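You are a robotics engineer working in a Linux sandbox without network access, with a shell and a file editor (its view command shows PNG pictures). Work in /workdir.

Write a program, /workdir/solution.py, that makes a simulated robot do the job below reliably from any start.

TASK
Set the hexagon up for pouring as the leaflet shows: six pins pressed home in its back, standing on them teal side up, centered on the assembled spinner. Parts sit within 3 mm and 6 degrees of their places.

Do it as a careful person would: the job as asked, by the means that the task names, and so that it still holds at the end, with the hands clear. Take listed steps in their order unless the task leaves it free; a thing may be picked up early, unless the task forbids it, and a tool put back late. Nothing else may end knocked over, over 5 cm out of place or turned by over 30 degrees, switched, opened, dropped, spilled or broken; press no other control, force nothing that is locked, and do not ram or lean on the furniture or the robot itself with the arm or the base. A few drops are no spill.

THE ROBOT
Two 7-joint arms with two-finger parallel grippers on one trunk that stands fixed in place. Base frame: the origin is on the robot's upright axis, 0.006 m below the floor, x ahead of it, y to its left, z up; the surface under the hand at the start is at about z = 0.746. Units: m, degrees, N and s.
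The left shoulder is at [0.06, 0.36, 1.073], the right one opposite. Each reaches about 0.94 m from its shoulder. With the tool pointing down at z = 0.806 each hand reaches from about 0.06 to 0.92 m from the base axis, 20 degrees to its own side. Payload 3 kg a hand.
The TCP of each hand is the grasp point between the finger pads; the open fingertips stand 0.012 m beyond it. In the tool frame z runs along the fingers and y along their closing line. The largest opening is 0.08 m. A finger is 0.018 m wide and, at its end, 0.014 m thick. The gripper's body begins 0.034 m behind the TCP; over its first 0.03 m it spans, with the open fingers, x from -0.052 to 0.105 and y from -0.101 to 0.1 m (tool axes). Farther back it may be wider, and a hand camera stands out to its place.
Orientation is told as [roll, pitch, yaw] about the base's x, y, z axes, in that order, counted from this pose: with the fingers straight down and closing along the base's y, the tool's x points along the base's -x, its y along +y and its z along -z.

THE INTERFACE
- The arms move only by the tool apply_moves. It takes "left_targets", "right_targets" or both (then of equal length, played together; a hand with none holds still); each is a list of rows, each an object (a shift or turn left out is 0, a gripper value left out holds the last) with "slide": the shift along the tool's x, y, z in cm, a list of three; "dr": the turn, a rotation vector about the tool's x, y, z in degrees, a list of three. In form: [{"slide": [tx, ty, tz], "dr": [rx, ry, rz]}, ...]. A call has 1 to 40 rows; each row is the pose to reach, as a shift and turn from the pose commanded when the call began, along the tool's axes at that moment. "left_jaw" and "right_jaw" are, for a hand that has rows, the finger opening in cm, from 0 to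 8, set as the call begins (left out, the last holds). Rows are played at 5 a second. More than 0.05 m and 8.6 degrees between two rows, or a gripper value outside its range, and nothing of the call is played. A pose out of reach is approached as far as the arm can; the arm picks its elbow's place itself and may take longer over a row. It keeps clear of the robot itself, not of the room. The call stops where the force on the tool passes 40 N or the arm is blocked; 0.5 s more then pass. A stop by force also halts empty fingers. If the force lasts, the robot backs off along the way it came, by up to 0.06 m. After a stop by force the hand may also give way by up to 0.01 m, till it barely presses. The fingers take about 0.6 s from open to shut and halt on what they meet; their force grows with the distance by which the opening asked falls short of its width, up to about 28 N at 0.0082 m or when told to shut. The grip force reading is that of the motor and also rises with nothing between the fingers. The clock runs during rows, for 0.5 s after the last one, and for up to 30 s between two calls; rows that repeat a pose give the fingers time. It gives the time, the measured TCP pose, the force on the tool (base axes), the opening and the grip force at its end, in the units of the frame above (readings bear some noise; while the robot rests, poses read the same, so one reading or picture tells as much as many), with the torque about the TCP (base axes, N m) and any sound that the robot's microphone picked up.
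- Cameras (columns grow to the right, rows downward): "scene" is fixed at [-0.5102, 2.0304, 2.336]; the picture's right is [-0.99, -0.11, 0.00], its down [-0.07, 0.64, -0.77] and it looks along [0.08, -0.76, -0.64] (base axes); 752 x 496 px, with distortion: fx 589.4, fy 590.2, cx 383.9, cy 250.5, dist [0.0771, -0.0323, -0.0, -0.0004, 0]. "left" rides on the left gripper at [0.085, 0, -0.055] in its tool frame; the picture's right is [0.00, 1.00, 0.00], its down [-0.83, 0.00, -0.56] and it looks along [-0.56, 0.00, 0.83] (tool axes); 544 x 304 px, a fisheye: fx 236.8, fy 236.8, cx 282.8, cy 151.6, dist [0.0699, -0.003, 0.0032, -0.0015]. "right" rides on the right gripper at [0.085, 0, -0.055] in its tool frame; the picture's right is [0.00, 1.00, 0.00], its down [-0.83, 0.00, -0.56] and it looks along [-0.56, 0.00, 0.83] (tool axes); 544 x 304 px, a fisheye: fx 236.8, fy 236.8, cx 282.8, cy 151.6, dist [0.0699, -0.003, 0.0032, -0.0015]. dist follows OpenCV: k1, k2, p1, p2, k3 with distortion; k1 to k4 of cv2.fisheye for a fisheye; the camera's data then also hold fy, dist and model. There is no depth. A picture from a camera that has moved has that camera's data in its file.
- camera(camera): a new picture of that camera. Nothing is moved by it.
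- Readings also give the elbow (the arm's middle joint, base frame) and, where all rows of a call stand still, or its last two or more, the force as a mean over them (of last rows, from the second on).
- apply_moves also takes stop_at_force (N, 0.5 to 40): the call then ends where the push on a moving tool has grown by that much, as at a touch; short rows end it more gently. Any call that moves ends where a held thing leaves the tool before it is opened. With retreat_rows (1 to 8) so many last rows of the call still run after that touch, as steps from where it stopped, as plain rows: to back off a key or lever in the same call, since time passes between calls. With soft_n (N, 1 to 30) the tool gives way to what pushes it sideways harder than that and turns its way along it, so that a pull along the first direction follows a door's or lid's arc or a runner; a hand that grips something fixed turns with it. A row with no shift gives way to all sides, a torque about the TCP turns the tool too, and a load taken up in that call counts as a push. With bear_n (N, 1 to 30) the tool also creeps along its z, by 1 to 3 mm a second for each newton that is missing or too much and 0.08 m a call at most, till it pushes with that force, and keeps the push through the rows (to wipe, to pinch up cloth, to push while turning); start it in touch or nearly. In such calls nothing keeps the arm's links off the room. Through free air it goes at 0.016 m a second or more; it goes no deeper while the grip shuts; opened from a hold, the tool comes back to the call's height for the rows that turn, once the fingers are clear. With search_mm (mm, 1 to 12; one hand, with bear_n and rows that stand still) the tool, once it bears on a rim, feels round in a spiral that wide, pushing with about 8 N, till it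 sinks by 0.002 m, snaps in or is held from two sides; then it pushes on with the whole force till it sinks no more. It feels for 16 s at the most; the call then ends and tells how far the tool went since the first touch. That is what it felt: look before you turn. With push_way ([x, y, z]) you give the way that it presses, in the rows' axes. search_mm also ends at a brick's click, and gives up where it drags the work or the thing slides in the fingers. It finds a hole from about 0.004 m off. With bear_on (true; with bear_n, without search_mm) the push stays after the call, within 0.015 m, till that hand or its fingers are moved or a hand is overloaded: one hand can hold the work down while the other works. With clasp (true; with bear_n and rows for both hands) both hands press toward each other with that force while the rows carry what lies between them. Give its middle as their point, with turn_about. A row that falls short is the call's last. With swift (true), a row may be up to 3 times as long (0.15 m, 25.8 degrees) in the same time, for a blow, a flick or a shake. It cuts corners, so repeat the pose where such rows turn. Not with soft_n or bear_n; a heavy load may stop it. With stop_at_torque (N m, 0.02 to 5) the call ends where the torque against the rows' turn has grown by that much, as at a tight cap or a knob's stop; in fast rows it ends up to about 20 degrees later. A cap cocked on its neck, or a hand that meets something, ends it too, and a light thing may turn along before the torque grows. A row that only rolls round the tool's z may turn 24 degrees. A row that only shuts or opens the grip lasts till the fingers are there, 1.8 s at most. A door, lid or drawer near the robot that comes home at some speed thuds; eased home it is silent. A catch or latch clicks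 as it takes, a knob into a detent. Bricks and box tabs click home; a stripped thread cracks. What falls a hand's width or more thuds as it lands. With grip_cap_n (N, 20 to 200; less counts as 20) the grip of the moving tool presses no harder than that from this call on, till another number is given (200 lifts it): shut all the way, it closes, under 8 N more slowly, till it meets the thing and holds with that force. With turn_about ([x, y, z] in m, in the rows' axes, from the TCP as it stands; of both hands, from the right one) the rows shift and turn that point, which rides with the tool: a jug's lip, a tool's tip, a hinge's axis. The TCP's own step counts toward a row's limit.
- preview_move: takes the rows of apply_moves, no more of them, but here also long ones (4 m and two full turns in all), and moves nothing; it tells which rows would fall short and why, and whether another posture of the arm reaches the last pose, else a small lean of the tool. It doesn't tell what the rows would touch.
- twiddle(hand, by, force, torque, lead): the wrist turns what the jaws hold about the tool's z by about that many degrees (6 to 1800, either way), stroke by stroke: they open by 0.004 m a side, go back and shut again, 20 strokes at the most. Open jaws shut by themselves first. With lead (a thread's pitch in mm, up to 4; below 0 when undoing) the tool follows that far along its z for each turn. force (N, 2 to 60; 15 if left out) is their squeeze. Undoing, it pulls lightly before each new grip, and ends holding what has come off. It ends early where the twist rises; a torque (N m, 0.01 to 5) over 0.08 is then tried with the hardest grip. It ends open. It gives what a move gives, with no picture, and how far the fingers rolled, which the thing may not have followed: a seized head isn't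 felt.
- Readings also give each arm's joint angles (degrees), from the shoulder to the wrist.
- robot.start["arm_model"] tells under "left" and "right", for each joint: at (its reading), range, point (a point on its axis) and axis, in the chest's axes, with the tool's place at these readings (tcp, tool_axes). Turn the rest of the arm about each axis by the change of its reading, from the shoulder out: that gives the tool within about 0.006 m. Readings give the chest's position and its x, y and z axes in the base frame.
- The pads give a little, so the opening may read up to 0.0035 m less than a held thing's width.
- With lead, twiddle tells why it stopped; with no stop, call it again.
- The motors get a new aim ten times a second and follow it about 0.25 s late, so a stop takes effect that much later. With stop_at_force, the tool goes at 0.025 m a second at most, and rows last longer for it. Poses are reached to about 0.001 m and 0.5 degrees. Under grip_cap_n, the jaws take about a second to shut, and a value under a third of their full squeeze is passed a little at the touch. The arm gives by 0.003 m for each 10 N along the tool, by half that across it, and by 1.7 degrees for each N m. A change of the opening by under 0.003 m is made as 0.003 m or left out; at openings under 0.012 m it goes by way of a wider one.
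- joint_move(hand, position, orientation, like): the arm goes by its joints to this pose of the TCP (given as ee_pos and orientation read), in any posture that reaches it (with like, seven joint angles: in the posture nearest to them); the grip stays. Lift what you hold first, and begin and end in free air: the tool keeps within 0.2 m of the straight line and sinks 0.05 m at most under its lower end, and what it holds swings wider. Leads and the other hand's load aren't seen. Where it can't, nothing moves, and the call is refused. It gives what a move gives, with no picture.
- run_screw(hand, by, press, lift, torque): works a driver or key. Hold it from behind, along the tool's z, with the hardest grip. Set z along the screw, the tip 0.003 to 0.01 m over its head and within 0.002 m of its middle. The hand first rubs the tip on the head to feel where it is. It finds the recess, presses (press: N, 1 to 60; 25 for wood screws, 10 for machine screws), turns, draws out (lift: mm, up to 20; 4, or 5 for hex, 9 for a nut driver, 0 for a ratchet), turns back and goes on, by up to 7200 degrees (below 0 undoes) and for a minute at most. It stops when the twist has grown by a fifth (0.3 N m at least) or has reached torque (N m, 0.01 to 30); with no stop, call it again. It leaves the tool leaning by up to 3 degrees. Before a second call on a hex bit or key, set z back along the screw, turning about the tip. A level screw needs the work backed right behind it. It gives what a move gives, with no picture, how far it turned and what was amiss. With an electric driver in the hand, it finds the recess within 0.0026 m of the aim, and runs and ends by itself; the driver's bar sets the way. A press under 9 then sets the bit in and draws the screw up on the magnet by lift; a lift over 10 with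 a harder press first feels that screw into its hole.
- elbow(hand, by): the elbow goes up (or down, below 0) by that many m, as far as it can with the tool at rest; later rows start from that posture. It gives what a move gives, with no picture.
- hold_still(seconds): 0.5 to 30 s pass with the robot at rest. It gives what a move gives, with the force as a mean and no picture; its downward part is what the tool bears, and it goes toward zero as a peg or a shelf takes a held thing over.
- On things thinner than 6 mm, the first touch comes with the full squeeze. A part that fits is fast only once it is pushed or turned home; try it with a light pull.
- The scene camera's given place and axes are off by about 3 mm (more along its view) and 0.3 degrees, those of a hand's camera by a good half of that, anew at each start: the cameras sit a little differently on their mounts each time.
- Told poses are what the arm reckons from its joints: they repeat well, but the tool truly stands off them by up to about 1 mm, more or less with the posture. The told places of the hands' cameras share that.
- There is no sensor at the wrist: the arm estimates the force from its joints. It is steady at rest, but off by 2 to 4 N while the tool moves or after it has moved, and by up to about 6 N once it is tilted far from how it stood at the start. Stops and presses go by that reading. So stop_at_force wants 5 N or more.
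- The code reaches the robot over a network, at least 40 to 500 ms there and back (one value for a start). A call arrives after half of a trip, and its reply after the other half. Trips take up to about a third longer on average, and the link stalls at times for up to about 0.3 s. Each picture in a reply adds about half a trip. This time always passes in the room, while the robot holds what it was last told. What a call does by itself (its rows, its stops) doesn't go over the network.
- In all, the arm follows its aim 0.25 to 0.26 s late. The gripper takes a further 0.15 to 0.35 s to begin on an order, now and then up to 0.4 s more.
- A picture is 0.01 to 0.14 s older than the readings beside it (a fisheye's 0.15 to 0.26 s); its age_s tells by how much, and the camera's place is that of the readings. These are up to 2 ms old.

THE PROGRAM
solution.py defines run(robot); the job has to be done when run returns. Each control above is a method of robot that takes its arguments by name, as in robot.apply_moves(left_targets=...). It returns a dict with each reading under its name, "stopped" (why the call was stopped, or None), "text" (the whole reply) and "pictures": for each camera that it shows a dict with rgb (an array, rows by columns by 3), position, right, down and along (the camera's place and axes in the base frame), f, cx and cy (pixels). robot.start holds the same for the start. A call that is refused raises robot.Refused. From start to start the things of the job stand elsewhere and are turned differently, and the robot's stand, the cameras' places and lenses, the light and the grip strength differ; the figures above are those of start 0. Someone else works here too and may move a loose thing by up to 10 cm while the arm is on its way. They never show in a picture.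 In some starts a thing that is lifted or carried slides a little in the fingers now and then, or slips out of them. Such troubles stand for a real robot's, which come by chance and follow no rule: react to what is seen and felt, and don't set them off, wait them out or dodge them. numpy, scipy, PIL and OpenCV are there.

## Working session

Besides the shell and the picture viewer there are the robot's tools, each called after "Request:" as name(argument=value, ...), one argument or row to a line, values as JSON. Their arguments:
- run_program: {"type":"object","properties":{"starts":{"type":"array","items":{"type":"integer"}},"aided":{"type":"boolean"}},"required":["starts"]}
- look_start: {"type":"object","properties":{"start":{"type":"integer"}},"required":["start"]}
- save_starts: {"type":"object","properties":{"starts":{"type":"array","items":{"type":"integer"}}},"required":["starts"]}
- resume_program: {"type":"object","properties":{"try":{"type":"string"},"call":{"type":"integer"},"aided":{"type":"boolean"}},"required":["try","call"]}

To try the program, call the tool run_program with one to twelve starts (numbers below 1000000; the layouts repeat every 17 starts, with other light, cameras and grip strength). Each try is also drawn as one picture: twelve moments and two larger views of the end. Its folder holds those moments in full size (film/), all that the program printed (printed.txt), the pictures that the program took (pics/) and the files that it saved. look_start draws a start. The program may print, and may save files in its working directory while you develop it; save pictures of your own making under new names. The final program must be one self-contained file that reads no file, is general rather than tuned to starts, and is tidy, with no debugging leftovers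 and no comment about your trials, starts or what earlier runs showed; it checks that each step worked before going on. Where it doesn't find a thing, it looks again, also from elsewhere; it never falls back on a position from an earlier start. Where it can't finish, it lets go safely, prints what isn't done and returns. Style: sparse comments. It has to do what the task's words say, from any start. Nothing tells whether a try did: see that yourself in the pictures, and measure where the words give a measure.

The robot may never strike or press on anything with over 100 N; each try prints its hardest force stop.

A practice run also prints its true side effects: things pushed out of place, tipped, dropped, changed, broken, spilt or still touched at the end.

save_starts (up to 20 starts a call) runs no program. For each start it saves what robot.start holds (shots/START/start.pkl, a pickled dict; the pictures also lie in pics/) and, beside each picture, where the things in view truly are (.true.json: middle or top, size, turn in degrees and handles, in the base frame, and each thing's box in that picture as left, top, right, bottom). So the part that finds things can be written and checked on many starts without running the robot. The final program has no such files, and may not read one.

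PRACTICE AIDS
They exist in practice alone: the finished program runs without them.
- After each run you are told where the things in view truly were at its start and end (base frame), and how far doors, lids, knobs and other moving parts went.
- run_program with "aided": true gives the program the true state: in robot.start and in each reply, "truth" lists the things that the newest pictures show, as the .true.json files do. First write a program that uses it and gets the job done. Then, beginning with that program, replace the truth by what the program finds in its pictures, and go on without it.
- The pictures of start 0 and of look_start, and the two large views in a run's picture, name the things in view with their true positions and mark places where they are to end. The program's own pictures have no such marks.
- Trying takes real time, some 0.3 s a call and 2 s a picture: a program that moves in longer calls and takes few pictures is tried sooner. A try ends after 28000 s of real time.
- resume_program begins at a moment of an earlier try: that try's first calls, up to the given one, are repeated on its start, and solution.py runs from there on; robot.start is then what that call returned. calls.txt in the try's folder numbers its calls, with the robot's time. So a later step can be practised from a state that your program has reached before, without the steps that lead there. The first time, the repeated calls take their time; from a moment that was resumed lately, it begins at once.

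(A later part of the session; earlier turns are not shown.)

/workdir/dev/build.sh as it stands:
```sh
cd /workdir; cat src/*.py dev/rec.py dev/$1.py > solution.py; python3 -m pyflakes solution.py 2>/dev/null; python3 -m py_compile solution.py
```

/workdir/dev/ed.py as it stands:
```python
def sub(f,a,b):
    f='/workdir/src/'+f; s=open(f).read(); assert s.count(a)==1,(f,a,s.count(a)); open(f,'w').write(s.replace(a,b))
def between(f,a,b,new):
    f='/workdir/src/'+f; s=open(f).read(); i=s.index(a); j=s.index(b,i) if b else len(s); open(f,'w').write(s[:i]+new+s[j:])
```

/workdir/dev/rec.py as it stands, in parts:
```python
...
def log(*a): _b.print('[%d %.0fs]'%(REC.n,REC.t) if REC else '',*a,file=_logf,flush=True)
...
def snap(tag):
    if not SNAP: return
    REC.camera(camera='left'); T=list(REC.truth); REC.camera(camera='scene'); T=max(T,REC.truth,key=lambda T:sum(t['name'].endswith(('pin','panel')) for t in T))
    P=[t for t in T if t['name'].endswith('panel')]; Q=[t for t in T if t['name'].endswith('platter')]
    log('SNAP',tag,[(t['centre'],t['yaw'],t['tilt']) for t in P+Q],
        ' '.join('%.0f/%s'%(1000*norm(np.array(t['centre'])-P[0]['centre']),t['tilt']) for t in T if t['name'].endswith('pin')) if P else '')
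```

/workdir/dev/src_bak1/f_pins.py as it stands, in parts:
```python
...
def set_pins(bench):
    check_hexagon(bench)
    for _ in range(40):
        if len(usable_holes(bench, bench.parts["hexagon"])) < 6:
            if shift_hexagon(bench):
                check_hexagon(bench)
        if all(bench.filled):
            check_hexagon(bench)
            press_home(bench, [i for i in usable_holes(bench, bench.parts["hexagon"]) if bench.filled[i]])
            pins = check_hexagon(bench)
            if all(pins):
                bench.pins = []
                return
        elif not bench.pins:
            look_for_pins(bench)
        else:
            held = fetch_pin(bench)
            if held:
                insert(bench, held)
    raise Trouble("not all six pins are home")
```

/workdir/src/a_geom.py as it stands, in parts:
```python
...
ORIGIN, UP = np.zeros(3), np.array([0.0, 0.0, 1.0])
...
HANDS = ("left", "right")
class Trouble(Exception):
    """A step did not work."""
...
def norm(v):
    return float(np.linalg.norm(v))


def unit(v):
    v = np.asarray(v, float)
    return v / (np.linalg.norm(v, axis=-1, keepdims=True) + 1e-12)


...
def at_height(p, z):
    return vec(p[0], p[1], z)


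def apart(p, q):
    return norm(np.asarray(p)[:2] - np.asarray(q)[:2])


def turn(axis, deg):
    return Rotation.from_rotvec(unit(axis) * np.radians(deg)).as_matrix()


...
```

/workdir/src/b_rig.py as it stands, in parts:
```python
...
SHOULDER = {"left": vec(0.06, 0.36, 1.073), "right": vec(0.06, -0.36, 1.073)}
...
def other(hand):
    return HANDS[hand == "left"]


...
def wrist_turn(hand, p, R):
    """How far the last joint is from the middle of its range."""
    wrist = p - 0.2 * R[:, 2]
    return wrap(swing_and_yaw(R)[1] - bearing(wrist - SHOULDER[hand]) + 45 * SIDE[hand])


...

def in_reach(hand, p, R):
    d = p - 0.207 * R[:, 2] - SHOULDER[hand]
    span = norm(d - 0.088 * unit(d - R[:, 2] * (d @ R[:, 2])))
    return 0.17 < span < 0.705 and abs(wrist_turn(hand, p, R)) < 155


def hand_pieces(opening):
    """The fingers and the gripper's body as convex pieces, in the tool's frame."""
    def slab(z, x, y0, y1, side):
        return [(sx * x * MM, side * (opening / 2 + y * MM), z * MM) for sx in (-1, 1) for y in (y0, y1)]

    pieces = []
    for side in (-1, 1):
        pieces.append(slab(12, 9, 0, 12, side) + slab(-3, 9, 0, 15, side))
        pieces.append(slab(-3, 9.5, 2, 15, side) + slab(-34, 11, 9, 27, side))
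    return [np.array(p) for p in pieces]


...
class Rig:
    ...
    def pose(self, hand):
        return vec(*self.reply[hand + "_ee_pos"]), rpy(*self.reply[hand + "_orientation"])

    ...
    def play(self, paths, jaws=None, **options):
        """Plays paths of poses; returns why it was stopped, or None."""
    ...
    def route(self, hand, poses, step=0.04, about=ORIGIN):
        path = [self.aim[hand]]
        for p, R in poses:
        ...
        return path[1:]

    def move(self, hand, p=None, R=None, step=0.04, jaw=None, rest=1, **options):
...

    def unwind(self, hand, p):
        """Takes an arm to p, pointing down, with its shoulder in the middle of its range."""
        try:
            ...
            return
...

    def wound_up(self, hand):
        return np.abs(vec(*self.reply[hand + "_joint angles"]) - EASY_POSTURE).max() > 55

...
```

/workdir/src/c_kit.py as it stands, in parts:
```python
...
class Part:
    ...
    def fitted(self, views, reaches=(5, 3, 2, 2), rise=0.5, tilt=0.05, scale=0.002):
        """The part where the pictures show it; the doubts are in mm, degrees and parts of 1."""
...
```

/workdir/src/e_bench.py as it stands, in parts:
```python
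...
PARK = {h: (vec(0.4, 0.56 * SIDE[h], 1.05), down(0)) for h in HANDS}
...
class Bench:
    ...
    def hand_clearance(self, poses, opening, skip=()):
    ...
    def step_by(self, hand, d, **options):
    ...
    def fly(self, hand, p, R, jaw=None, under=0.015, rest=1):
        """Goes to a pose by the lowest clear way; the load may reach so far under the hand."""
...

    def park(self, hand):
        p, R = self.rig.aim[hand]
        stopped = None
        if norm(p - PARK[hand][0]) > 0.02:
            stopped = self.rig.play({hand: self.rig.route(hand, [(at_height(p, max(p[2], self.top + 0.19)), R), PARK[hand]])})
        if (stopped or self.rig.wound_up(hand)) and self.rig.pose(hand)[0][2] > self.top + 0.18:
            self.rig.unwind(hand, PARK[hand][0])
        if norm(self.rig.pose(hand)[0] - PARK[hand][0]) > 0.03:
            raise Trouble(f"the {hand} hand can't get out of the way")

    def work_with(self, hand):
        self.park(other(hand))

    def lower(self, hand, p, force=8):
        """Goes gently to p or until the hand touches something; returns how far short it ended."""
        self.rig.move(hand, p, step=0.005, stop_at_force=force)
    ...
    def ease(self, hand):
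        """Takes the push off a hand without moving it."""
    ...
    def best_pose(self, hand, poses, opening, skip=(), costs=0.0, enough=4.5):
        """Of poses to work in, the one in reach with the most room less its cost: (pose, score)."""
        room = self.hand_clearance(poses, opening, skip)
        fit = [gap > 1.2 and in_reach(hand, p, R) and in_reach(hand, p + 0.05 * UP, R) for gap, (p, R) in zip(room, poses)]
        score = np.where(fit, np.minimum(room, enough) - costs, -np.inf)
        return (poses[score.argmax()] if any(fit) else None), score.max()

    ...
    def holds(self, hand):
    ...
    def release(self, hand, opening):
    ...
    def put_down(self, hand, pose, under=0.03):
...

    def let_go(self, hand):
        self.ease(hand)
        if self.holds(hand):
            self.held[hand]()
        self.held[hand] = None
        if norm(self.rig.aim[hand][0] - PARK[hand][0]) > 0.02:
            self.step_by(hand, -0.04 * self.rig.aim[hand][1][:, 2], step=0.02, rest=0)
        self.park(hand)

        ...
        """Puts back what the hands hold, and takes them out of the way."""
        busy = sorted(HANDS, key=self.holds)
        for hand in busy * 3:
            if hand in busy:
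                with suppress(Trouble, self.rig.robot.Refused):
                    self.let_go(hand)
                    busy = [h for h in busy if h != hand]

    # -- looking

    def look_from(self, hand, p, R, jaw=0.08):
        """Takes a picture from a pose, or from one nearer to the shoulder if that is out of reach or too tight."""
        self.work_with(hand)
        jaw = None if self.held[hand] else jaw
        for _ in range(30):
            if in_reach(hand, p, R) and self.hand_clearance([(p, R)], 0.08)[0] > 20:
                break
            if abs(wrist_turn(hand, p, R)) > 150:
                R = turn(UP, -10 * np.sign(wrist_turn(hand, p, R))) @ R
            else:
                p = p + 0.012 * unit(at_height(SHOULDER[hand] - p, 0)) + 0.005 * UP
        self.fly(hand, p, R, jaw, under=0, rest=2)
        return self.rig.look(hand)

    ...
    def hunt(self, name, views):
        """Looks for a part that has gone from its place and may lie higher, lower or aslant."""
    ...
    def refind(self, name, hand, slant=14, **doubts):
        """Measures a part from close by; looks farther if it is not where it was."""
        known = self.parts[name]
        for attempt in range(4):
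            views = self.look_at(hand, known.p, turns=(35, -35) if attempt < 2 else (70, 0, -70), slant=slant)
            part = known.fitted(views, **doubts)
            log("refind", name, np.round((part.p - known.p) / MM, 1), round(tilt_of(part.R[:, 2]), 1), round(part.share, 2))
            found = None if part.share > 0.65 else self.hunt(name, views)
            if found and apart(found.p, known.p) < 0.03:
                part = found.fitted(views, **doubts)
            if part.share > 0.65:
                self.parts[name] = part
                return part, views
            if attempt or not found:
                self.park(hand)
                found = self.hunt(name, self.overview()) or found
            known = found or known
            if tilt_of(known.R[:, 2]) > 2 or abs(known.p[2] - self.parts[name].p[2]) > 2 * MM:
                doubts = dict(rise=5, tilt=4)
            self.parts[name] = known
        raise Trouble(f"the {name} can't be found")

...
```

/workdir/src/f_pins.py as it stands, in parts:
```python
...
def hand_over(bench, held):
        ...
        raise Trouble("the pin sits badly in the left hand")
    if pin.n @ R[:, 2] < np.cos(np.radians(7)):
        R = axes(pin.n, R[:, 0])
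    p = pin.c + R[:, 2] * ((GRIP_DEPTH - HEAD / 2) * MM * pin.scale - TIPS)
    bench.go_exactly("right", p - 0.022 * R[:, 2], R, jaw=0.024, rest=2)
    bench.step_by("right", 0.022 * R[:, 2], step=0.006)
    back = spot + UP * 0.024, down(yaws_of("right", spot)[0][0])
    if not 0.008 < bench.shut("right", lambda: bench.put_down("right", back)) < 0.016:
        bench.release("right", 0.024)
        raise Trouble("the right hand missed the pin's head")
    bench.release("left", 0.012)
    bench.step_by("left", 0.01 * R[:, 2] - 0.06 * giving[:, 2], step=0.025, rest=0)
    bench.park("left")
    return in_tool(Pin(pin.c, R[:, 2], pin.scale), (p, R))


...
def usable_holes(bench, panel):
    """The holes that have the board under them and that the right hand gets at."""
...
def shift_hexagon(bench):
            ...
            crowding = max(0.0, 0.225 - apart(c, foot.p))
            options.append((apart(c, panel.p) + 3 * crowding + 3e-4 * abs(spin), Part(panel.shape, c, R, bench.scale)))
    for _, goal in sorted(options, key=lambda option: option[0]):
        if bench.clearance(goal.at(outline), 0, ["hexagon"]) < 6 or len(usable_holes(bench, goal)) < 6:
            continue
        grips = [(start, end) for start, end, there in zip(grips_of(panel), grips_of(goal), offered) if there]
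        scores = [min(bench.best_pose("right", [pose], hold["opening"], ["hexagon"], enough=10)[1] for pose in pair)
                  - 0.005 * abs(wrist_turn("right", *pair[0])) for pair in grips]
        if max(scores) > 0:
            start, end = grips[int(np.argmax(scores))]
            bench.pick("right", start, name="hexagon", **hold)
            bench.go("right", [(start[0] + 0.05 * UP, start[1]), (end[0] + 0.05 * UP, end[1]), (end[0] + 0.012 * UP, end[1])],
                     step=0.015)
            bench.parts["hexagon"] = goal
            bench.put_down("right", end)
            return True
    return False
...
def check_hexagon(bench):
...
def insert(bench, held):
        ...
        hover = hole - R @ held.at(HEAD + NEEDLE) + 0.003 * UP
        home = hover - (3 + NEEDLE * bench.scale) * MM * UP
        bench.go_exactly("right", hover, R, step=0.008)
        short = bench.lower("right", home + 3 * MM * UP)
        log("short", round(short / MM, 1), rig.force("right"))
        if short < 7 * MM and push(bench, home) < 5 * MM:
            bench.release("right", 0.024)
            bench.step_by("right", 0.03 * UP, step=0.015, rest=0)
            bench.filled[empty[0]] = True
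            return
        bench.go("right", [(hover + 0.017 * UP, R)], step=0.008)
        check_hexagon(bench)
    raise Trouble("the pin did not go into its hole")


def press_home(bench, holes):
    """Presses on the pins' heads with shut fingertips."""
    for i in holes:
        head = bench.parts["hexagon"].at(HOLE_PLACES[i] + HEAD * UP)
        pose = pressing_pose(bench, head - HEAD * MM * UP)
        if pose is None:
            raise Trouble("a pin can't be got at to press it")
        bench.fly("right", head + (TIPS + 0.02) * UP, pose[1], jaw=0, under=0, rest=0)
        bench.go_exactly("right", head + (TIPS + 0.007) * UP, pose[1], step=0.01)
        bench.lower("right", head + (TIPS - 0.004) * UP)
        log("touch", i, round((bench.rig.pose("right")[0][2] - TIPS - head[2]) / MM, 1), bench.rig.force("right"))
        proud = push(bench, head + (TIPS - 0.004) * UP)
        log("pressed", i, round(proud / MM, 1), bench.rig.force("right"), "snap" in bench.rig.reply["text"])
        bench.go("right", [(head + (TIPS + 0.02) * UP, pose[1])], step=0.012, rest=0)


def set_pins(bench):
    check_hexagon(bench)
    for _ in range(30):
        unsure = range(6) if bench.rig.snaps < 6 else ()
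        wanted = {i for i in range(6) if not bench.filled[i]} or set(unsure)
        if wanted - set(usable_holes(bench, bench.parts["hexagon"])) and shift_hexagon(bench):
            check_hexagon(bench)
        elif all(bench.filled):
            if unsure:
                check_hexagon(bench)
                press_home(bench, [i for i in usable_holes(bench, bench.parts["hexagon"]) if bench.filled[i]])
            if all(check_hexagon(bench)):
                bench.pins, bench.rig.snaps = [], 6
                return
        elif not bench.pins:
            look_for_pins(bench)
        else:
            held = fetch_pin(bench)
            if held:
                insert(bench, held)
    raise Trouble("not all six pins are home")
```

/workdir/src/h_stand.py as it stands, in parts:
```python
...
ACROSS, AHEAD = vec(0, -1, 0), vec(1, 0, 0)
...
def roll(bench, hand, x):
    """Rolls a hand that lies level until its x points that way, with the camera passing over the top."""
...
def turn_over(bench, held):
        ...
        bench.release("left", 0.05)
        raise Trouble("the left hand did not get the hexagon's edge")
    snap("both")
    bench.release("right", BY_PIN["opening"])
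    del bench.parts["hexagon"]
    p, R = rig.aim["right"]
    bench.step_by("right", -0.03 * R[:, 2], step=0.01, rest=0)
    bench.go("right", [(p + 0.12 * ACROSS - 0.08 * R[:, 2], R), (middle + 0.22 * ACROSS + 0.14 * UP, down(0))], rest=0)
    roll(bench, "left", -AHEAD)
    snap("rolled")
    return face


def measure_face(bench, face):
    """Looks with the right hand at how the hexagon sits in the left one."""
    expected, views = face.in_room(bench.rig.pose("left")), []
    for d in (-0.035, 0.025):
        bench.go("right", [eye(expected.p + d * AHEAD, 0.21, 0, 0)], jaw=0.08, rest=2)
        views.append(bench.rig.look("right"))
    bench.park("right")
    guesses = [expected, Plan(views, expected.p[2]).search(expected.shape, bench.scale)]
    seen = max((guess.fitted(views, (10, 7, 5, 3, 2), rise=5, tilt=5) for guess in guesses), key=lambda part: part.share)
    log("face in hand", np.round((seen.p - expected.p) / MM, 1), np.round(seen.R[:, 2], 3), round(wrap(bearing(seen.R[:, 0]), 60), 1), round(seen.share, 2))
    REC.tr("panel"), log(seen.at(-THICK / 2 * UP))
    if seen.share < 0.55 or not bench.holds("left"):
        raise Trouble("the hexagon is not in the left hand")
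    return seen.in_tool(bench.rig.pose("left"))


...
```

```bash
cd /workdir && cp -r src dev/src_bak2 && python3 - <<'E'
exec(open('dev/ed.py').read())
between('b_rig.py','def in_reach(','def hand_pieces','''def span(hand, p, R):
    """From the shoulder to the wrist: the arm is folded at 0.21 m and stretched at 0.72 m."""
    d = p - 0.207 * R[:, 2] - SHOULDER[hand]
    return norm(d - 0.088 * unit(d - R[:, 2] * (d @ R[:, 2])))


def in_reach(hand, p, R):
    return 0.19 < span(hand, p, R) < 0.705 and abs(wrist_turn(hand, p, R)) < 155


def eased(hand, p, R):
    """The nearest place at that height where the arm is neither folded nor stretched."""
    s = span(hand, p, R)
    return p + (np.clip(s, 0.27, 0.68) - s) * unit(at_height(p - SHOULDER[hand], 0))


''')
sub('b_rig.py','EASY_POSTURE).max() > 55','EASY_POSTURE).max() > 15')
between('e_bench.py','    def park(','    def work_with','''    def park(self, hand):
        """Takes a hand up and out of the way. An arm at the end of a joint may get free by leaning the tool."""
        rig, home = self.rig, PARK[hand][0]
        for lean in (0, 30, -60):
            p, R = rig.aim[hand]
            R = turn(np.cross(p - SHOULDER[hand], UP), lean) @ R
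            up = eased(hand, at_height(p, max(p[2], self.top + 0.19)), R), R
            stopped = norm(p - home) > 0.02 and rig.play({hand: rig.route(hand, [up, PARK[hand]])})
            if (stopped or rig.wound_up(hand)) and rig.pose(hand)[0][2] > self.top + 0.18:
                rig.unwind(hand, home)
            if norm(rig.pose(hand)[0] - home) < 0.03:
                return
        raise Trouble(f"the {hand} hand can't get out of the way")

''')
sub('e_bench.py','''        score = np.where(fit, np.minimum(room, enough) - costs, -np.inf)''','''        strain = np.array([100 * apart(p, eased(hand, p + 0.05 * UP, R)) for p, R in poses])
        score = np.where(fit, np.minimum(room, enough) - costs - strain, -np.inf)''')
between('e_bench.py','    def let_go(','    # -- looking','''    def let_go(self, hand, right_here):
        self.ease(hand)
        p, R = self.rig.aim[hand]
        if self.holds(hand):
            self.put_down(hand, (at_height(p, self.top), R)) if right_here else self.held[hand]()
        self.held[hand] = None
        p, R = self.rig.aim[hand]
        if self.hand_clearance([(p, R)], 0.08)[0] < 90 or apart(p, self.rig.aim[other(hand)][0]) < 0.25:
            self.rig.move(hand, p - 0.04 * R[:, 2], step=0.02, rest=0)
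        self.park(hand)

    def clear_hands(self):
        """Puts back what the hands hold, and takes them out of the way."""
        busy = sorted(HANDS, key=self.holds)
        for attempt in range(4):
            for hand in list(busy):
                with suppress(Trouble, self.rig.robot.Refused):
                    self.let_go(hand, right_here=attempt > 1)
                    busy.remove(hand)

''')
between('e_bench.py','''        for _ in range(30):
            if in_reach''','        self.fly(hand, p, R, jaw, under=0','''        for _ in range(30):
            p = eased(hand, p, R)
            if abs(wrist_turn(hand, p, R)) > 150:
                R = turn(UP, -10 * np.sign(wrist_turn(hand, p, R))) @ R
            elif self.hand_clearance([(p, R)], 0.08)[0] < 20:
                p = p + 0.012 * unit(at_height(SHOULDER[hand] - p, 0)) + 0.005 * UP
            else:
                break
''')
sub('e_bench.py','''            found = None if part.share > 0.65 else self.hunt(name, views)
            if found and apart(found.p, known.p) < 0.03:
                part = found.fitted(views, **doubts)
            if part.share > 0.65:''','''            found = None if part.share > 0.85 else self.hunt(name, views)
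            if found and found.share > part.share:
                part = found.fitted(views, **doubts)
            if part.share > 0.65 and apart(part.p, known.p) < 0.03:''')
between('f_pins.py','def press_home(','        head = bench','''def press_home(bench):
    """Presses on the pins' heads with shut fingertips, the proudest first, until all six have snapped in."""
    pins = check_hexagon(bench)
    for i in sorted((i for i in usable_holes(bench, bench.parts["hexagon"]) if pins[i]), key=lambda i: -pins[i].c[2]):
        if bench.rig.snaps >= 6:
            break
''')
sub('f_pins.py','''            if unsure:
                check_hexagon(bench)
                press_home(bench, [i for i in usable_holes(bench, bench.parts["hexagon"]) if bench.filled[i]])
            if all(check_hexagon(bench)):
                bench.pins, bench.rig.snaps = [], 6
''','''            bench.pins = []
            if unsure:
                press_home(bench)
            if all(check_hexagon(bench)):
                bench.rig.snaps = 6
''')
sub('f_pins.py','''            bench.release("right", 0.024)
            bench.step_by("right", 0.03 * UP, step=0.015, rest=0)
            bench.filled[empty[0]] = True
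''','''            bench.filled[empty[0]] = True
            rig.move("right", at_height(rig.pose("right")[0], max(rig.pose("right")[0][2], home[2])), step=0.005)
            bench.release("right", 0.024)
            bench.step_by("right", 0.03 * UP, step=0.015, rest=0)
''')
sub('h_stand.py','''    roll(bench, "left", -AHEAD)
    snap("rolled")''','''    bench.park("right")
    roll(bench, "left", -AHEAD)
    snap("rolled")''')
sub('f_pins.py','if max(scores) > 0:','if max(scores) > -np.inf:')
E
sh dev/build.sh full
```

```text
(no output)
```

Request:
run_program(
  starts=[34,38,39,40,41,42],
  aided=true,
)

```text
start 34: the program ran to its end; ended at 1008 s after 466 calls; force stops 0; side effects: none; picture: runs/028_start34/film.png
truly, at the start (base frame, m): spinner foot middle [0.563, 0.016, 0.774], turned -97.0 degrees; small turntable disc middle [0.417, 0.054, 0.775], turned 82.0 degrees; round drip platter middle [0.599, 0.313, 0.775], turned -97.0 degrees; small hexagon panel middle [0.549, -0.219, 0.762], turned -150.0 degrees; jumbo pin middle [0.337, -0.096, 0.753], turned 180.0 degrees; jumbo pin middle [0.328, -0.141, 0.753], turned -95.0 degrees; jumbo pin middle [0.376, -0.2, 0.769], turned 83.0 degrees; jumbo pin middle [0.341, -0.234, 0.761], turned 128.0 degrees; jumbo pin middle [0.383, -0.323, 0.761], turned -145.0 degrees; jumbo pin middle [0.414, -0.373, 0.761], turned -145.0 degrees; spinner kit board middle [0.524, 0.021, 0.761], turned -97.0 degrees
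truly, at the end (base frame, m): spinner foot middle [0.563, 0.016, 0.774], turned -97.0 degrees; round drip platter middle [0.564, 0.016, 0.808], turned -97.0 degrees; small hexagon panel middle [0.565, 0.017, 0.831], turned -114.0 degrees; jumbo pin middle [0.614, -0.05, 0.819], turned 2.0 degrees; jumbo pin middle [0.515, 0.083, 0.818], turned 104.0 degrees; jumbo pin middle [0.598, 0.093, 0.819], turned 82.0 degrees; jumbo pin middle [0.531, -0.06, 0.818], turned 17.0 degrees; jumbo pin middle [0.647, 0.026, 0.818], turned 4.0 degrees; jumbo pin middle [0.482, 0.007, 0.818], turned 66.0 degrees

start 38: the program ran to its end; ended at 629 s after 283 calls; force stops 0; side effects: spin pin3 is still touched; picture: runs/028_start38/film.png
truly, at the start (base frame, m): spinner foot middle [0.649, 0.106, 0.759], turned 50.0 degrees; small turntable disc middle [0.507, 0.264, 0.76], turned -79.0 degrees; round drip platter middle [0.614, 0.436, 0.76], turned -79.0 degrees; small hexagon panel middle [0.765, -0.15, 0.747], turned -54.0 degrees; jumbo pin middle [0.505, -0.019, 0.746], turned -176.0 degrees; jumbo pin middle [0.595, -0.054, 0.746], turned 130.0 degrees; jumbo pin middle [0.529, -0.119, 0.746], turned -155.0 degrees; jumbo pin middle [0.595, -0.138, 0.746], turned 166.0 degrees; jumbo pin middle [0.555, -0.175, 0.746], turned -29.0 degrees; jumbo pin middle [0.632, -0.227, 0.746], turned -93.0 degrees; spinner kit board middle [0.634, 0.138, 0.746], turned -79.0 degrees
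truly, at the end (base frame, m): spinner foot middle [0.649, 0.106, 0.759], turned 50.0 degrees; small turntable disc middle [0.507, 0.264, 0.76], turned -79.0 degrees; round drip platter middle [0.614, 0.436, 0.76], turned -79.0 degrees; small hexagon panel middle [0.697, -0.129, 0.747], turned -54.0 degrees; jumbo pin middle [0.557, 0.051, 0.746], turned 92.0 degrees; jumbo pin middle [0.593, -0.054, 0.746], turned 129.0 degrees; jumbo pin middle [0.53, -0.119, 0.746], turned -156.0 degrees; jumbo pin middle [0.4, 0.569, 1.044], turned -21.0 degrees; jumbo pin middle [0.555, -0.175, 0.746], turned 173.0 degrees; jumbo pin middle [0.541, 0.152, 0.746], turned -43.0 degrees; rumpled yellow t-shirt middle [0.709, 0.693, 0.768], its own corners (two of the hem, then the upper outer ends) [[0.696, 0.771, 0.733], [0.718, 0.702, 0.733], [0.626, 0.631, 0.733], [0.782, 0.76, 0.733]], the middle of its top edge [0.71, 0.609, 0.736], 19% lying open
While pressing the six pins home: something is in the way of the fingers
While pressing the six pins home: the fingers did not get a proper hold
While pressing the six pins home: something is in the way of the fingers
While pressing the six pins home: the fingers did not get a proper hold
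While pressing the six pins home: the fingers did not get a proper hold
While pressing the six pins home: something is in the way of the fingers
While pressing the six pins home: the fingers did not get a proper hold
While pressing the six pins home: something is in the way of the fingers
Not done: pressing the six pins home; setting the disc on the foot; setting the platter on the disc; standing the hexagon on the platter's middle

start 39: the program ran to its end; ended at 1317 s after 800 calls; force stops 0; side effects: spin pin3 is still touched; spin pin4 is still touched; picture: runs/028_start39/film.png
truly, at the start (base frame, m): spinner foot middle [0.582, 0.101, 0.763], turned 99.0 degrees; small turntable disc middle [0.378, 0.203, 0.764], turned 114.0 degrees; round drip platter middle [0.511, 0.439, 0.764], turned -79.0 degrees; small hexagon panel middle [0.622, -0.153, 0.751], turned -78.0 degrees; jumbo pin middle [0.49, -0.036, 0.749], turned -77.0 degrees; jumbo pin middle [0.45, -0.083, 0.758], turned 101.0 degrees; jumbo pin middle [0.458, -0.122, 0.758], turned 101.0 degrees; jumbo pin middle [0.495, -0.13, 0.749], turned 159.0 degrees; jumbo pin middle [0.502, -0.245, 0.749], turned -14.0 degrees; jumbo pin middle [0.451, -0.285, 0.749], turned 131.0 degrees; spinner kit board middle [0.531, 0.136, 0.749], turned -79.0 degrees; spinner leaflet middle [0.892, 0.245, 0.868], turned -63.0 degrees
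truly, at the end (base frame, m): spinner foot middle [0.582, 0.101, 0.763], turned 99.0 degrees; small turntable disc middle [0.378, 0.203, 0.764], turned 114.0 degrees; round drip platter middle [0.511, 0.439, 0.764], turned -79.0 degrees; small hexagon panel middle [0.627, -0.149, 0.751], turned -79.0 degrees; jumbo pin middle [0.691, -0.095, 0.763], turned 56.0 degrees; jumbo pin middle [0.548, -0.121, 0.763], turned 92.0 degrees; jumbo pin middle [0.564, -0.203, 0.763], turned 88.0 degrees; jumbo pin middle [0.398, 0.528, 1.043], turned 180.0 degrees; jumbo pin middle [0.426, 0.025, 0.917], turned 43.0 degrees; jumbo pin middle [0.612, -0.067, 0.764], turned 69.0 degrees; spinner kit board middle [0.531, 0.136, 0.749], turned -79.0 degrees; rumpled yellow t-shirt middle [0.594, 0.709, 0.771], its own corners (two of the hem, then the upper outer ends) [[0.58, 0.787, 0.736], [0.604, 0.718, 0.737], [0.513, 0.645, 0.736], [0.666, 0.779, 0.736]], the middle of its top edge [0.598, 0.626, 0.74], 19% lying open
While pressing the six pins home: something is in the way of the fingers
While pressing the six pins home: the left hand was stopped: stopped in row 8 (left hand): the held thing left the tool; the commanded pose is now the measured one
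While pressing the six pins home: not all six pins are home
While pressing the six pins home: not all six pins are home

start 40: the program ran to its end; ended at 1106 s after 514 calls; force stops 1, the hardest at 40 N; side effects: none; picture: runs/028_start40/film.png
truly, at the start (base frame, m): spinner foot middle [0.675, -0.02, 0.765], turned 105.0 degrees; small turntable disc middle [0.483, 0.092, 0.766], turned 152.0 degrees; round drip platter middle [0.593, 0.372, 0.766], turned -78.0 degrees; small hexagon panel middle [0.771, -0.225, 0.753], turned 39.0 degrees; jumbo pin middle [0.494, -0.034, 0.751], turned 73.0 degrees; jumbo pin middle [0.581, -0.123, 0.751], turned 65.0 degrees; jumbo pin middle [0.567, -0.171, 0.751], turned 84.0 degrees; jumbo pin middle [0.554, -0.234, 0.76], turned 102.0 degrees; jumbo pin middle [0.563, -0.273, 0.76], turned 102.0 degrees; jumbo pin middle [0.624, -0.298, 0.751], turned 146.0 degrees; spinner kit board middle [0.617, 0.065, 0.751], turned -78.0 degrees; spinner leaflet middle [0.941, 0.173, 0.869], turned -78.0 degrees
truly, at the end (base frame, m): spinner foot middle [0.675, -0.019, 0.765], turned 105.0 degrees; round drip platter middle [0.675, -0.019, 0.8], turned -80.0 degrees; small hexagon panel middle [0.676, -0.019, 0.823], turned 70.0 degrees; jumbo pin middle [0.73, -0.084, 0.811], turned 72.0 degrees; jumbo pin middle [0.593, -0.034, 0.81], turned 82.0 degrees; jumbo pin middle [0.647, -0.099, 0.811], turned 10.0 degrees; rumpled yellow t-shirt middle [0.683, 0.653, 0.773], its own corners (two of the hem, then the upper outer ends) [[0.668, 0.731, 0.738], [0.693, 0.662, 0.738], [0.602, 0.588, 0.738], [0.754, 0.723, 0.738]], the middle of its top edge [0.687, 0.569, 0.742], 19% lying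 open

start 41: the program ran to its end; ended at 1117 s after 567 calls; force stops 0; side effects: none; picture: runs/028_start41/film.png
truly, at the start (base frame, m): spinner foot middle [0.618, 0.035, 0.767], turned -85.0 degrees; small turntable disc middle [0.441, 0.067, 0.768], turned -74.0 degrees; round drip platter middle [0.593, 0.343, 0.768], turned -85.0 degrees; small hexagon panel middle [0.678, -0.236, 0.755], turned -90.0 degrees; jumbo pin middle [0.463, 0.197, 0.753], turned 64.0 degrees; jumbo pin middle [0.439, -0.178, 0.753], turned 57.0 degrees; jumbo pin middle [0.441, -0.224, 0.753], turned 167.0 degrees; jumbo pin middle [0.519, -0.245, 0.753], turned -77.0 degrees; jumbo pin middle [0.48, -0.3, 0.762], turned 95.0 degrees; jumbo pin middle [0.599, -0.371, 0.753], turned 128.0 degrees; rumpled yellow t-shirt middle [0.711, 0.595, 0.774], its own corners (two of the hem, then the upper outer ends) [[0.705, 0.674, 0.74], [0.721, 0.603, 0.74], [0.623, 0.54, 0.739], [0.79, 0.656, 0.739]], the middle of its top edge [0.705, 0.511, 0.743], 19% lying open; spinner kit board middle [0.578, 0.032, 0.753], turned -85.0 degrees
truly, at the end (base frame, m): spinner foot middle [0.618, 0.035, 0.767], turned -85.0 degrees; round drip platter middle [0.619, 0.036, 0.802], turned -82.0 degrees; small hexagon panel middle [0.619, 0.035, 0.825], turned -110.0 degrees; jumbo pin middle [0.675, -0.03, 0.812], turned 130.0 degrees; jumbo pin middle [0.535, 0.02, 0.812], turned -44.0 degrees; jumbo pin middle [0.59, -0.046, 0.813], turned 49.0 degrees; rumpled yellow t-shirt middle [0.711, 0.595, 0.774], its own corners (two of the hem, then the upper outer ends) [[0.705, 0.674, 0.74], [0.721, 0.603, 0.74], [0.623, 0.54, 0.739], [0.79, 0.656, 0.739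]], the middle of its top edge [0.705, 0.511, 0.743], 19% lying open
While pressing the six pins home: the left hand was stopped: stopped in row 5 (left hand): the held thing left the tool; the commanded pose is now the measured one
While pressing the six pins home: the right hand was stopped: stopped in row 5 (right hand): the held thing left the tool; the commanded pose is now the measured one
While setting the disc on the foot: the left hand was stopped: stopped in row 8 (left hand): the held thing left the tool; the commanded pose is now the measured one

start 42: the program ran to its end; ended at 1861 s after 800 calls; force stops 0; side effects: none; picture: runs/028_start42/film.png
truly, at the start (base frame, m): spinner foot middle [0.526, -0.118, 0.759], turned 129.0 degrees; small turntable disc middle [0.503, 0.055, 0.76], turned -100.0 degrees; round drip platter middle [0.668, 0.178, 0.76], turned -100.0 degrees; small hexagon panel middle [0.616, -0.409, 0.747], turned -157.0 degrees; jumbo pin middle [0.429, -0.019, 0.746], turned 167.0 degrees; jumbo pin middle [0.472, -0.29, 0.746], turned -60.0 degrees; jumbo pin middle [0.439, -0.328, 0.746], turned -160.0 degrees; jumbo pin middle [0.391, -0.351, 0.746], turned 158.0 degrees; jumbo pin middle [0.368, -0.406, 0.746], turned -54.0 degrees; jumbo pin middle [0.419, -0.484, 0.746], turned -109.0 degrees; spinner kit board middle [0.577, -0.111, 0.746], turned -100.0 degrees
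truly, at the end (base frame, m): spinner foot middle [0.526, -0.118, 0.759], turned 129.0 degrees; small turntable disc middle [0.503, 0.055, 0.76], turned -100.0 degrees; round drip platter middle [0.668, 0.178, 0.76], turned -100.0 degrees; small hexagon panel middle [0.54, -0.437, 0.747], turned -157.0 degrees; jumbo pin middle [0.463, -0.469, 0.76], turned 10.0 degrees; jumbo pin middle [0.473, -0.29, 0.746], turned -60.0 degrees; jumbo pin middle [0.617, -0.405, 0.759], turned 61.0 degrees; jumbo pin middle [0.53, -0.52, 0.76], turned 6.0 degrees; jumbo pin middle [0.551, -0.354, 0.76], turned 22.0 degrees; jumbo pin middle [0.474, -0.387, 0.76], turned 65.0 degrees; spinner kit board middle [0.577, -0.111, 0.746], turned -100.0 degrees
While pressing the six pins home: not all six pins are home
```

```bash
cd /workdir; cat > dev/lg.sh <<'E'
# usage: sh dev/lg.sh RUN [from [to]]
grep -v "changed by as much\|  hole \[" /workdir/runs/$1/log.txt | awk -v a=${2:-0} -v b=${3:-9999} '{n=substr($1,2)+0; if ($1 !~ /^\[/ || (n>=a && n<=b)) print}' | sed 's/array//g; s/  */ /g' | cut -c1-170
E
sh dev/lg.sh 028_start38
```

```text
[27 59s] CHECKPOINT survey
[31 75s] refind hexagon [ 0. -2.1 0.1] 0.0 0.97
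[37 89s] examined left [ 0.5961 -0.1316 0.7483] (([ 0.5948, -0.1333, 0.7463]), ([-0.0675, -0.9977, 0. ]), 0.01)
[41 101s] gripped left 0.018
[51 130s] last look hexagon [ 0.2 -0.7 1.2] 0.87
[54 137s] gripped right 0.0148
[63 154s] refind hexagon [-0.1 0.8 0.1] 0.0 0.98
[68 166s] examined left [ 0.665 -0.0184 0.7463] None
[72 170s] examined left [ 0.5549 -0.1772 0.7483] (([ 0.5545, -0.1792, 0.7464]), ([0.2927, 0.9562, 0. ]), 0.06)
[76 181s] TROUBLE something is in the way of the fingers
[81 194s] CHECKPOINT trouble7
[85 202s] refind hexagon [0.2 0.2 0. ] 0.0 0.99
[89 208s] examined right [ 0.6283 -0.2236 0.7483] (([ 0.6281, -0.2263, 0.7464]), ([0.9873, 0.1586, 0. ]), 0.02)
[94 217s] gripped right 0.0122
[106 243s] examined left [0.5412 0.1525 0.7463] (([0.5411, 0.1528, 0.746 ]), ([0.564 , 0.8258, 0. ]), 0.02)
[111 255s] gripped left 0.0173
[111 255s] TROUBLE the fingers did not get a proper hold
[120 273s] CHECKPOINT trouble6
[124 281s] refind hexagon [-0. 0.1 -0. ] 0.0 0.98
[130 295s] examined left [ 0.5272 -0.1144 0.7483] (([ 0.5264, -0.1148, 0.7463]), ([ 0.6034, -0.7974, 0. ]), 0.01)
[134 305s] TROUBLE something is in the way of the fingers
[139 317s] CHECKPOINT trouble5
[143 326s] refind hexagon [ 0. -0. -0.1] 0.0 0.99
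[148 338s] examined left [ 0.5918 -0.0553 0.7483] (([ 0.5914, -0.0553, 0.7462]), ([0.8858, 0.464 , 0. ]), 0.02)
[153 350s] gripped left 0.0176
[153 350s] TROUBLE the fingers did not get a proper hold
[162 368s] CHECKPOINT trouble4
[166 377s] refind hexagon [ 0.5 -0.4 -0.1] 0.0 0.98
[171 389s] examined left [ 0.5026 -0.0131 0.7483] (([ 0.5032, -0.0146, 0.7462]), ([ 0.2813, -0.9596, 0. ]), 0.01)
[176 399s] gripped left 0.0176
[186 420s] examined left [0.5495 0.0339 0.7463] (([0.5592, 0.0479, 0.7461]), ([-0.9896, -0.1441, 0. ]), 0.02)
[191 430s] gripped left 0.0176
[191 430s] TROUBLE the fingers did not get a proper hold
[199 446s] CHECKPOINT trouble3
[203 454s] refind hexagon [-0.2 0.1 0.2] 0.0 0.98
[209 469s] examined left [0.735 0.0086 0.7483] None
[213 476s] examined left [ 0.6952 -0.0567 0.7483] None
[217 481s] examined left [ 0.6198 -0.159 0.7483] None
[221 488s] examined left [ 0.5545 -0.1792 0.7464] (([ 0.5539, -0.1794, 0.7464]), ([0.2519, 0.9677, 0. ]), 0.05)
[225 499s] TROUBLE something is in the way of the fingers
[230 512s] CHECKPOINT trouble2
[234 521s] refind hexagon [-0. -0.1 -0.2] 0.1 0.98
[240 534s] examined left [0.6422 0.1754 0.7483] None
[244 543s] examined left [0.6103 0.1019 0.7483] None
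[248 552s] examined left [0.5411 0.1528 0.746 ] (([0.5401, 0.1517, 0.7459]), ([0.5504, 0.8349, 0. ]), 0.01)
[253 564s] gripped left 0.018
[253 564s] TROUBLE the fingers did not get a proper hold
[262 581s] CHECKPOINT trouble1
[266 590s] refind hexagon [ 0. -0. 0.1] 0.1 0.99
[272 604s] examined left [ 0.5264 -0.1148 0.7463] (([ 0.5275, -0.1165, 0.7463]), ([ 0.5863, -0.8101, 0. ]), 0.01)
[276 614s] TROUBLE something is in the way of the fingers
[281 626s] CHECKPOINT trouble0
[283 629s] END
```

```bash
cd /workdir && sh dev/lg.sh 028_start39 0 420; sh dev/lg.sh 028_start42 280 480
```

```text
[26 50s] CHECKPOINT survey
[30 65s] refind hexagon [ 0.1 -0.1 -0.2] 0.0 0.99
[35 75s] examined left [ 0.4939 -0.0378 0.7509] (([ 0.4941, -0.0367, 0.7489]), ([-1. , -0.0076, 0. ]), 0.02)
[40 84s] gripped left 0.0
[47 99s] handover [ 0.2 -0.4 1.8] [-0. 0. 1.] 0.2
[51 105s] gripped right 0.0113
[58 123s] hover [-0.6 0.6 -0. ] [-0.04 -0.06 1. ] 0.01 hex [-0.2 0. 0.7] 0.99
[61 128s] short 2.6 [1. 1.1 1.1]
[68 135s] push 9.0 -0.2 [-0.3 -0.1 17.3] 1
[78 155s] examined left [ 0.4551 -0.2824 0.7509] (([ 0.4587, -0.289 , 0.7393]), ([-0.1684, 0.6814, 0.7123]), 0.07)
[83 167s] examined right [ 0.4587 -0.289 0.7393] (([ 0.4536, -0.2815, 0.7491]), ([-0.5897, -0.8076, 0. ]), 0.02)
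[87 175s] gripped right 0.0125
[100 200s] examined left [0.4573 0.0441 0.7489] (([0.4579, 0.0411, 0.7488]), ([-0.7899, 0.6132, 0. ]), 0.01)
[105 208s] gripped left 0.0004
[113 222s] handover [-0.8 0.8 1.4] [ 0.05 -0.01 1. ] 0.22
[117 229s] gripped right 0.0121
[124 246s] hover [-0.7 0.2 -0.2] [0.04 0. 1. ] 0.01 hex [ 2.6 1.5 -0.2] 1.0
[127 250s] short 2.7 [ 0.5 -1.1 1.2]
[134 258s] push 9.0 -0.4 [-0.9 0.2 16.4] 1
[144 277s] examined left [ 0.501 -0.25 0.7509] (([ 0.4996, -0.2475, 0.7545]), ([-0.0097, 0.9994, -0.0323]), 0.07)
[148 286s] TROUBLE something is in the way of the fingers
[153 298s] CHECKPOINT trouble7
[157 306s] refind hexagon [ 0.7 1. -0.4] 0.0 0.98
[163 319s] examined left [ 0.4976 -0.1265 0.7509] (([ 0.4957, -0.1259, 0.749 ]), ([-0.1516, -0.9884, 0. ]), 0.01)
[168 328s] gripped left 0.0191
[178 346s] examined left [0.4573 0.0441 0.7489] None
[183 358s] examined right [ 0.4404 -0.0757 0.7509] (([ 0.4501, -0.0836, 0.7617]), ([-0., -0., -1.]), 0.01)
[188 367s] gripped right 0.0109
[191 370s] hover [-1.1 0.4 1.4] [-0.05 -0.02 1. ] 0.01 hex [0.8 0.1 0.4] 0.96
[194 374s] short 3.2 [1. 0.1 0.6]
[199 380s] push 6.0 -0.3 [-1.2 -1.4 14.6] 1
[209 397s] examined left [0.6363 0.3072 0.7509] None
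[213 403s] examined left [ 0.4996 -0.2475 0.7545] (([ 0.5116, -0.2546, 0.7491]), ([-0.9478, 0.3189, 0. ]), 0.22)
[214 405s] stopped: stopped in row 8 (left hand): the held thing left the tool; the commanded pose is now the measured one
[214 405s] TROUBLE the left hand was stopped: stopped in row 8 (left hand): the held thing left the tool; the commanded pose is now the measured one
[218 414s] CHECKPOINT trouble6
[222 422s] refind hexagon [ 0.4 0.3 -0.7] 0.0 0.99
[227 432s] examined left [0.5357 0.0046 0.7509] None
[233 445s] examined right [ 0.4635 -0.1279 0.7509] (([ 0.4573, -0.1218, 0.7618]), ([-0., -0., -1.]), 0.02)
[238 454s] gripped right 0.0113
[241 458s] hover [-1.7 0.4 1.4] [-0.02 0.04 1. ] 0.03 hex [0.9 0.8 0.6] 0.97
[244 462s] short 4.0 [ 1.4 -0.7 1.2]
[249 468s] push 6.0 1.1 [-1.5 -0.4 15.1] 1
[259 484s] examined left [0.687 0.2402 0.7509] None
[263 488s] examined left [0.6507 0.2908 0.7509] None
[267 493s] examined left [ 0.4607 -0.2952 0.7509] None
[271 497s] examined left [ 0.5116 -0.2546 0.7491] (([ 0.5172, -0.258 , 0.7411]), ([ 0.9981, -0.0615, 0. ]), 0.28)
[276 509s] examined right [ 0.5172 -0.258 0.7411] (([ 0.5011, -0.2494, 0.7491]), ([0.0505, 0.9987, 0. ]), 0.03)
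[281 517s] gripped right 0.023
[293 540s] examined left [0.4573 0.0441 0.7489] None
[297 545s] examined left [ 0.5676 -0.0975 0.7509] None
[301 549s] examined left [ 0.6162 -0.0344 0.7509] None
[305 554s] examined left [0.7102 0.1704 0.7509] None
[309 558s] examined left [0.7082 0.2395 0.7509] None
[313 562s] examined left [0.6853 0.2937 0.7509] None
[317 568s] examined left [ 0.4082 -0.3192 0.7509] None
[321 572s] examined left [ 0.4632 -0.2862 0.7509] None
[325 577s] examined left [0.5348 0.0054 0.7509] None
[329 580s] examined left [ 0.4849 -0.0567 0.7509] None
[333 584s] examined left [ 0.65 -0.1482 0.7509] None
[337 588s] examined left [ 0.653 -0.0756 0.7509] None
[341 593s] examined left [0.7243 0.1005 0.7509] None
[345 598s] examined left [0.7234 0.1712 0.7509] None
[349 601s] examined left [0.7063 0.2275 0.7509] None
[353 606s] examined left [0.7057 0.2945 0.7509] None
[357 612s] examined left [ 0.3561 -0.3449 0.7509] None
[361 616s] examined left [ 0.4148 -0.3177 0.7509] None
[365 622s] examined left [ 0.5665 -0.0966 0.7509] None
[369 626s] examined left [ 0.6149 -0.0325 0.7509] None
[373 630s] examined left [ 0.5028 -0.1616 0.7509] None
[377 634s] examined left [ 0.5999 -0.1817 0.7509] None
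[381 638s] examined left [ 0.6386 -0.1386 0.7509] None
[385 642s] examined left [0.7124 0.0387 0.7509] None
[385 642s] TROUBLE not all six pins are home
[389 650s] CHECKPOINT trouble5
[393 658s] refind hexagon [ 0.3 0.2 -0.4] 0.0 0.98
[398 667s] examined left [0.7202 0.2284 0.7509] None
[402 673s] examined left [ 0.3618 -0.3419 0.7509] None
[406 678s] examined left [ 0.6517 -0.0748 0.7509] None
[410 682s] examined left [ 0.5057 -0.261 0.7509] None
[414 686s] examined left [ 0.4847 -0.1883 0.7509] None
[418 690s] examined left [ 0.5991 -0.1821 0.7509] None
 File "solution.py", line 1884, in run
 try: _run(REC)
 ~~~~^^^^^
 File "solution.py", line 1814, in run
 todo[0](bench)
 ~~~~~~~^^^^^^^
 File "solution.py", line 1467, in set_pins
 look_for_pins(bench)
 ~~~~~~~~~~~~~^^^^^^^
 File "solution.py", line 1292, in look_for_pins
 bench.note_spots(bench.look_at(hand, c, 0.26, (shift,), 8))
 ~~~~~~~~~~~~~^^^^^^^^^^^^^^^^^^^^^^^^^^^^
 File "solution.py", line 966, in look_at
 return [self.look_from(hand, *eye(c, distance, azimuth + a * SIDE[hand], slant)) for a in turns]
 ~~~~~~~~~~~~~~^^^^^^^^^^^^^^^^^^^^^^^^^^^^^^^^^^^^^^^^^^^^^^^^^^^^^^^^^^
 File "solution.py", line 951, in look_from
 self.work_with(hand)
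 ~~~~~~~~~~~~~~^^^^^^
 File "solution.py", line 869, in work_with
 self.park(other(hand))
 ~~~~~~~~~^^^^^^^^^^^^^
 File "solution.py", line 861, in park
 stopped = norm(p - home) > 0.02 and rig.play({hand: rig.route(hand, [up, PARK[hand]])})
 ~~~~~~~~^^^^^^^^^^^^^^^^^^^^^^^^^^^^^^^^^^^^^^^^^^^
 File "solution.py", line 338, in play
 self.reply = self.robot.apply_moves(**call, **options)
 ~~~~~~~~~~~~~~~~~~~~~~^^^^^^^^^^^^^^^^^^^
 File "solution.py", line 1840, in call
 if s.n>LIMIT: raise RuntimeError('call limit')
 ^^^^^^^^^^^^^^^^^^^^^^^^^^^^^^^^
RuntimeError: call limit

[285 596s] hover [-0.2 0.8 0.1] [-0.03 0.01 1. ] 0.01 hex [-0.3 0.7 -0.1] 0.97
[288 602s] short 2.3 [-1.3 -1.9 1.6]
[292 607s] push 4.5 0.5 [-6.4 -0.9 16.3] 1
[302 626s] examined left [ 0.3915 -0.3466 0.7473] (([ 0.3925, -0.3461, 0.7473]), ([-0.08 , -0.9924, -0.0933]), 0.04)
[307 639s] examined right [ 0.3925 -0.3461 0.7473] (([ 0.392 , -0.3465, 0.7448]), ([-0.1364, -0.9906, 0. ]), 0.06)
[312 649s] gripped right 0.0231
[324 685s] examined left [0.6129 0.0044 0.7451] (([0.6127, 0.0038, 0.745 ]), ([-0.7656, 0.6433, 0. ]), 0.02)
[329 694s] gripped left 0.0
[336 709s] handover [ 1.1 -1.1 -0.2] [0.01 0.01 1. ] 0.25
[340 717s] gripped right 0.012
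[347 737s] hover [-0. 0.6 -0.6] [-0.03 0.04 1. ] 0.01 hex [-0.5 0.7 0. ] 0.95
[350 742s] short 1.9 [-1.8 -0.4 7.6]
[353 746s] push 3.0 0.2 [-4.8 0.7 10.2] 1
[363 764s] examined left [0.7027 0.0265 0.7471] None
[368 771s] examined left [ 0.4772 -0.2886 0.7449] (([ 0.4812, -0.2972, 0.7353]), ([ 0.502 , -0.5687, -0.6516]), 0.08)
[373 784s] examined right [ 0.4812 -0.2972 0.7353] (([ 0.4771, -0.2888, 0.7449]), ([-0.9511, -0.3089, 0. ]), 0.03)
[378 796s] examined left [ 0.4771 -0.2888 0.7449] (([ 0.4821, -0.2985, 0.7338]), ([ 0.5162, -0.5479, -0.6584]), 0.09)
[383 809s] examined right [ 0.4821 -0.2985 0.7338] (([ 0.477 , -0.289 , 0.7449]), ([-0.9516, -0.3074, 0. ]), 0.02)
[388 822s] examined left [ 0.477 -0.289 0.7449] (([ 0.4815, -0.2977, 0.7352]), ([ 0.5197, -0.5522, -0.6519]), 0.08)
[393 835s] examined right [ 0.4815 -0.2977 0.7352] (([ 0.4771, -0.2888, 0.7449]), ([-0.9499, -0.3126, 0. ]), 0.03)
[398 848s] examined left [ 0.4771 -0.2888 0.7449] (([ 0.4818, -0.2982, 0.7344]), ([ 0.5212, -0.5502, -0.6524]), 0.09)
[404 863s] examined right [ 0.4818 -0.2982 0.7344] (([ 0.4771, -0.289 , 0.7449]), ([-0.9522, -0.3055, 0. ]), 0.02)
[409 875s] examined left [ 0.4771 -0.289 0.7449] (([ 0.4806, -0.2968, 0.7361]), ([ 0.5166, -0.5298, -0.6726]), 0.09)
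[414 888s] examined right [ 0.4806 -0.2968 0.7361] (([ 0.4772, -0.2888, 0.7449]), ([-0.9537, -0.3006, 0. ]), 0.02)
[419 900s] examined left [ 0.4772 -0.2888 0.7449] (([ 0.4811, -0.2976, 0.7349]), ([-0.5119, 0.5422, 0.6663]), 0.09)
[424 913s] examined right [ 0.4811 -0.2976 0.7349] (([ 0.4771, -0.2887, 0.7449]), ([-0.9526, -0.3042, 0. ]), 0.02)
[429 926s] examined left [ 0.4771 -0.2887 0.7449] (([ 0.4808, -0.2968, 0.7362]), ([ 0.5252, -0.5209, -0.6729]), 0.1)
[434 938s] examined right [ 0.4808 -0.2968 0.7362] (([ 0.4771, -0.2888, 0.7449]), ([-0.9483, -0.3175, 0. ]), 0.03)
[439 951s] examined left [ 0.4771 -0.2888 0.7449] (([ 0.4804, -0.2965, 0.7365]), ([ 0.5082, -0.533 , -0.6765]), 0.09)
[444 964s] examined right [ 0.4804 -0.2965 0.7365] (([ 0.477 , -0.2888, 0.7449]), ([-0.9497, -0.3133, 0. ]), 0.03)
[449 976s] examined left [ 0.477 -0.2888 0.7449] (([ 0.4814, -0.2981, 0.7347]), ([ 0.5166, -0.5479, -0.658 ]), 0.07)
[454 989s] examined right [ 0.4814 -0.2981 0.7347] (([ 0.4771, -0.289 , 0.7449]), ([-0.9497, -0.3131, 0. ]), 0.03)
[459 1001s] examined left [ 0.4771 -0.289 0.7449] (([ 0.4811, -0.297 , 0.736 ]), ([-0.498 , 0.5418, 0.6771]), 0.09)
[465 1016s] examined right [ 0.4811 -0.297 0.736 ] (([ 0.4771, -0.2888, 0.7449]), ([-0.9499, -0.3124, 0. ]), 0.03)
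[471 1030s] examined left [ 0.4771 -0.2888 0.7449] (([ 0.4811, -0.2974, 0.7353]), ([ 0.511 , -0.5502, -0.6604]), 0.08)
[476 1043s] examined right [ 0.4811 -0.2974 0.7353] (([ 0.4769, -0.2889, 0.7449]), ([-0.9494, -0.3142, 0. ]), 0.02)
 File "solution.py", line 1884, in run
 try: _run(REC)
 ~~~~^^^^^
 File "solution.py", line 1814, in run
 todo[0](bench)
 ~~~~~~~^^^^^^^
 File "solution.py", line 1469, in set_pins
 held = fetch_pin(bench)
 File "solution.py", line 1256, in fetch_pin
 pin = examine(bench, hand, near)
 File "solution.py", line 1128, in examine
 views = pin_views(bench, hand, near)
 File "solution.py", line 1100, in pin_views
 return [bench.look_from(hand, *pose, jaw=0.05) for pose in eyes(max(yaws, key=openness))]
 ~~~~~~~~~~~~~~~^^^^^^^^^^^^^^^^^^^^^^^
 File "solution.py", line 961, in look_from
 self.fly(hand, p, R, jaw, under=0, rest=2)
 ~~~~~~~~^^^^^^^^^^^^^^^^^^^^^^^^^^^^^^^^^^
 File "solution.py", line 852, in fly
 self.go(hand, [rise] * bool(z > p0[2]) + [over] + [(p, R)] * bool(z > p[2]), jaw, rest=rest)
 ~~~~~~~^^^^^^^^^^^^^^^^^^^^^^^^^^^^^^^^^^^^^^^^^^^^^^^^^^^^^^^^^^^^^^^^^^^^^^^^^^^^^^^^^^^^^
 File "solution.py", line 830, in go
 self.follow(hand, path + path[-1:] * rest, jaw)
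 ~~~~~~~~~~~^^^^^^^^^^^^^^^^^^^^^^^^^^^^^^^^^^^^
 File "solution.py", line 822, in follow
 stopped = self.rig.play({hand: path}, {hand: jaw})
 File "solution.py", line 338, in play
 self.reply = self.robot.apply_moves(**call, **options)
 ~~~~~~~~~~~~~~~~~~~~~~^^^^^^^^^^^^^^^^^^^
 File "solution.py", line 1840, in call
 if s.n>LIMIT: raise RuntimeError('call limit')
 ^^^^^^^^^^^^^^^^^^^^^^^^^^^^^^^^
RuntimeError: call limit
```

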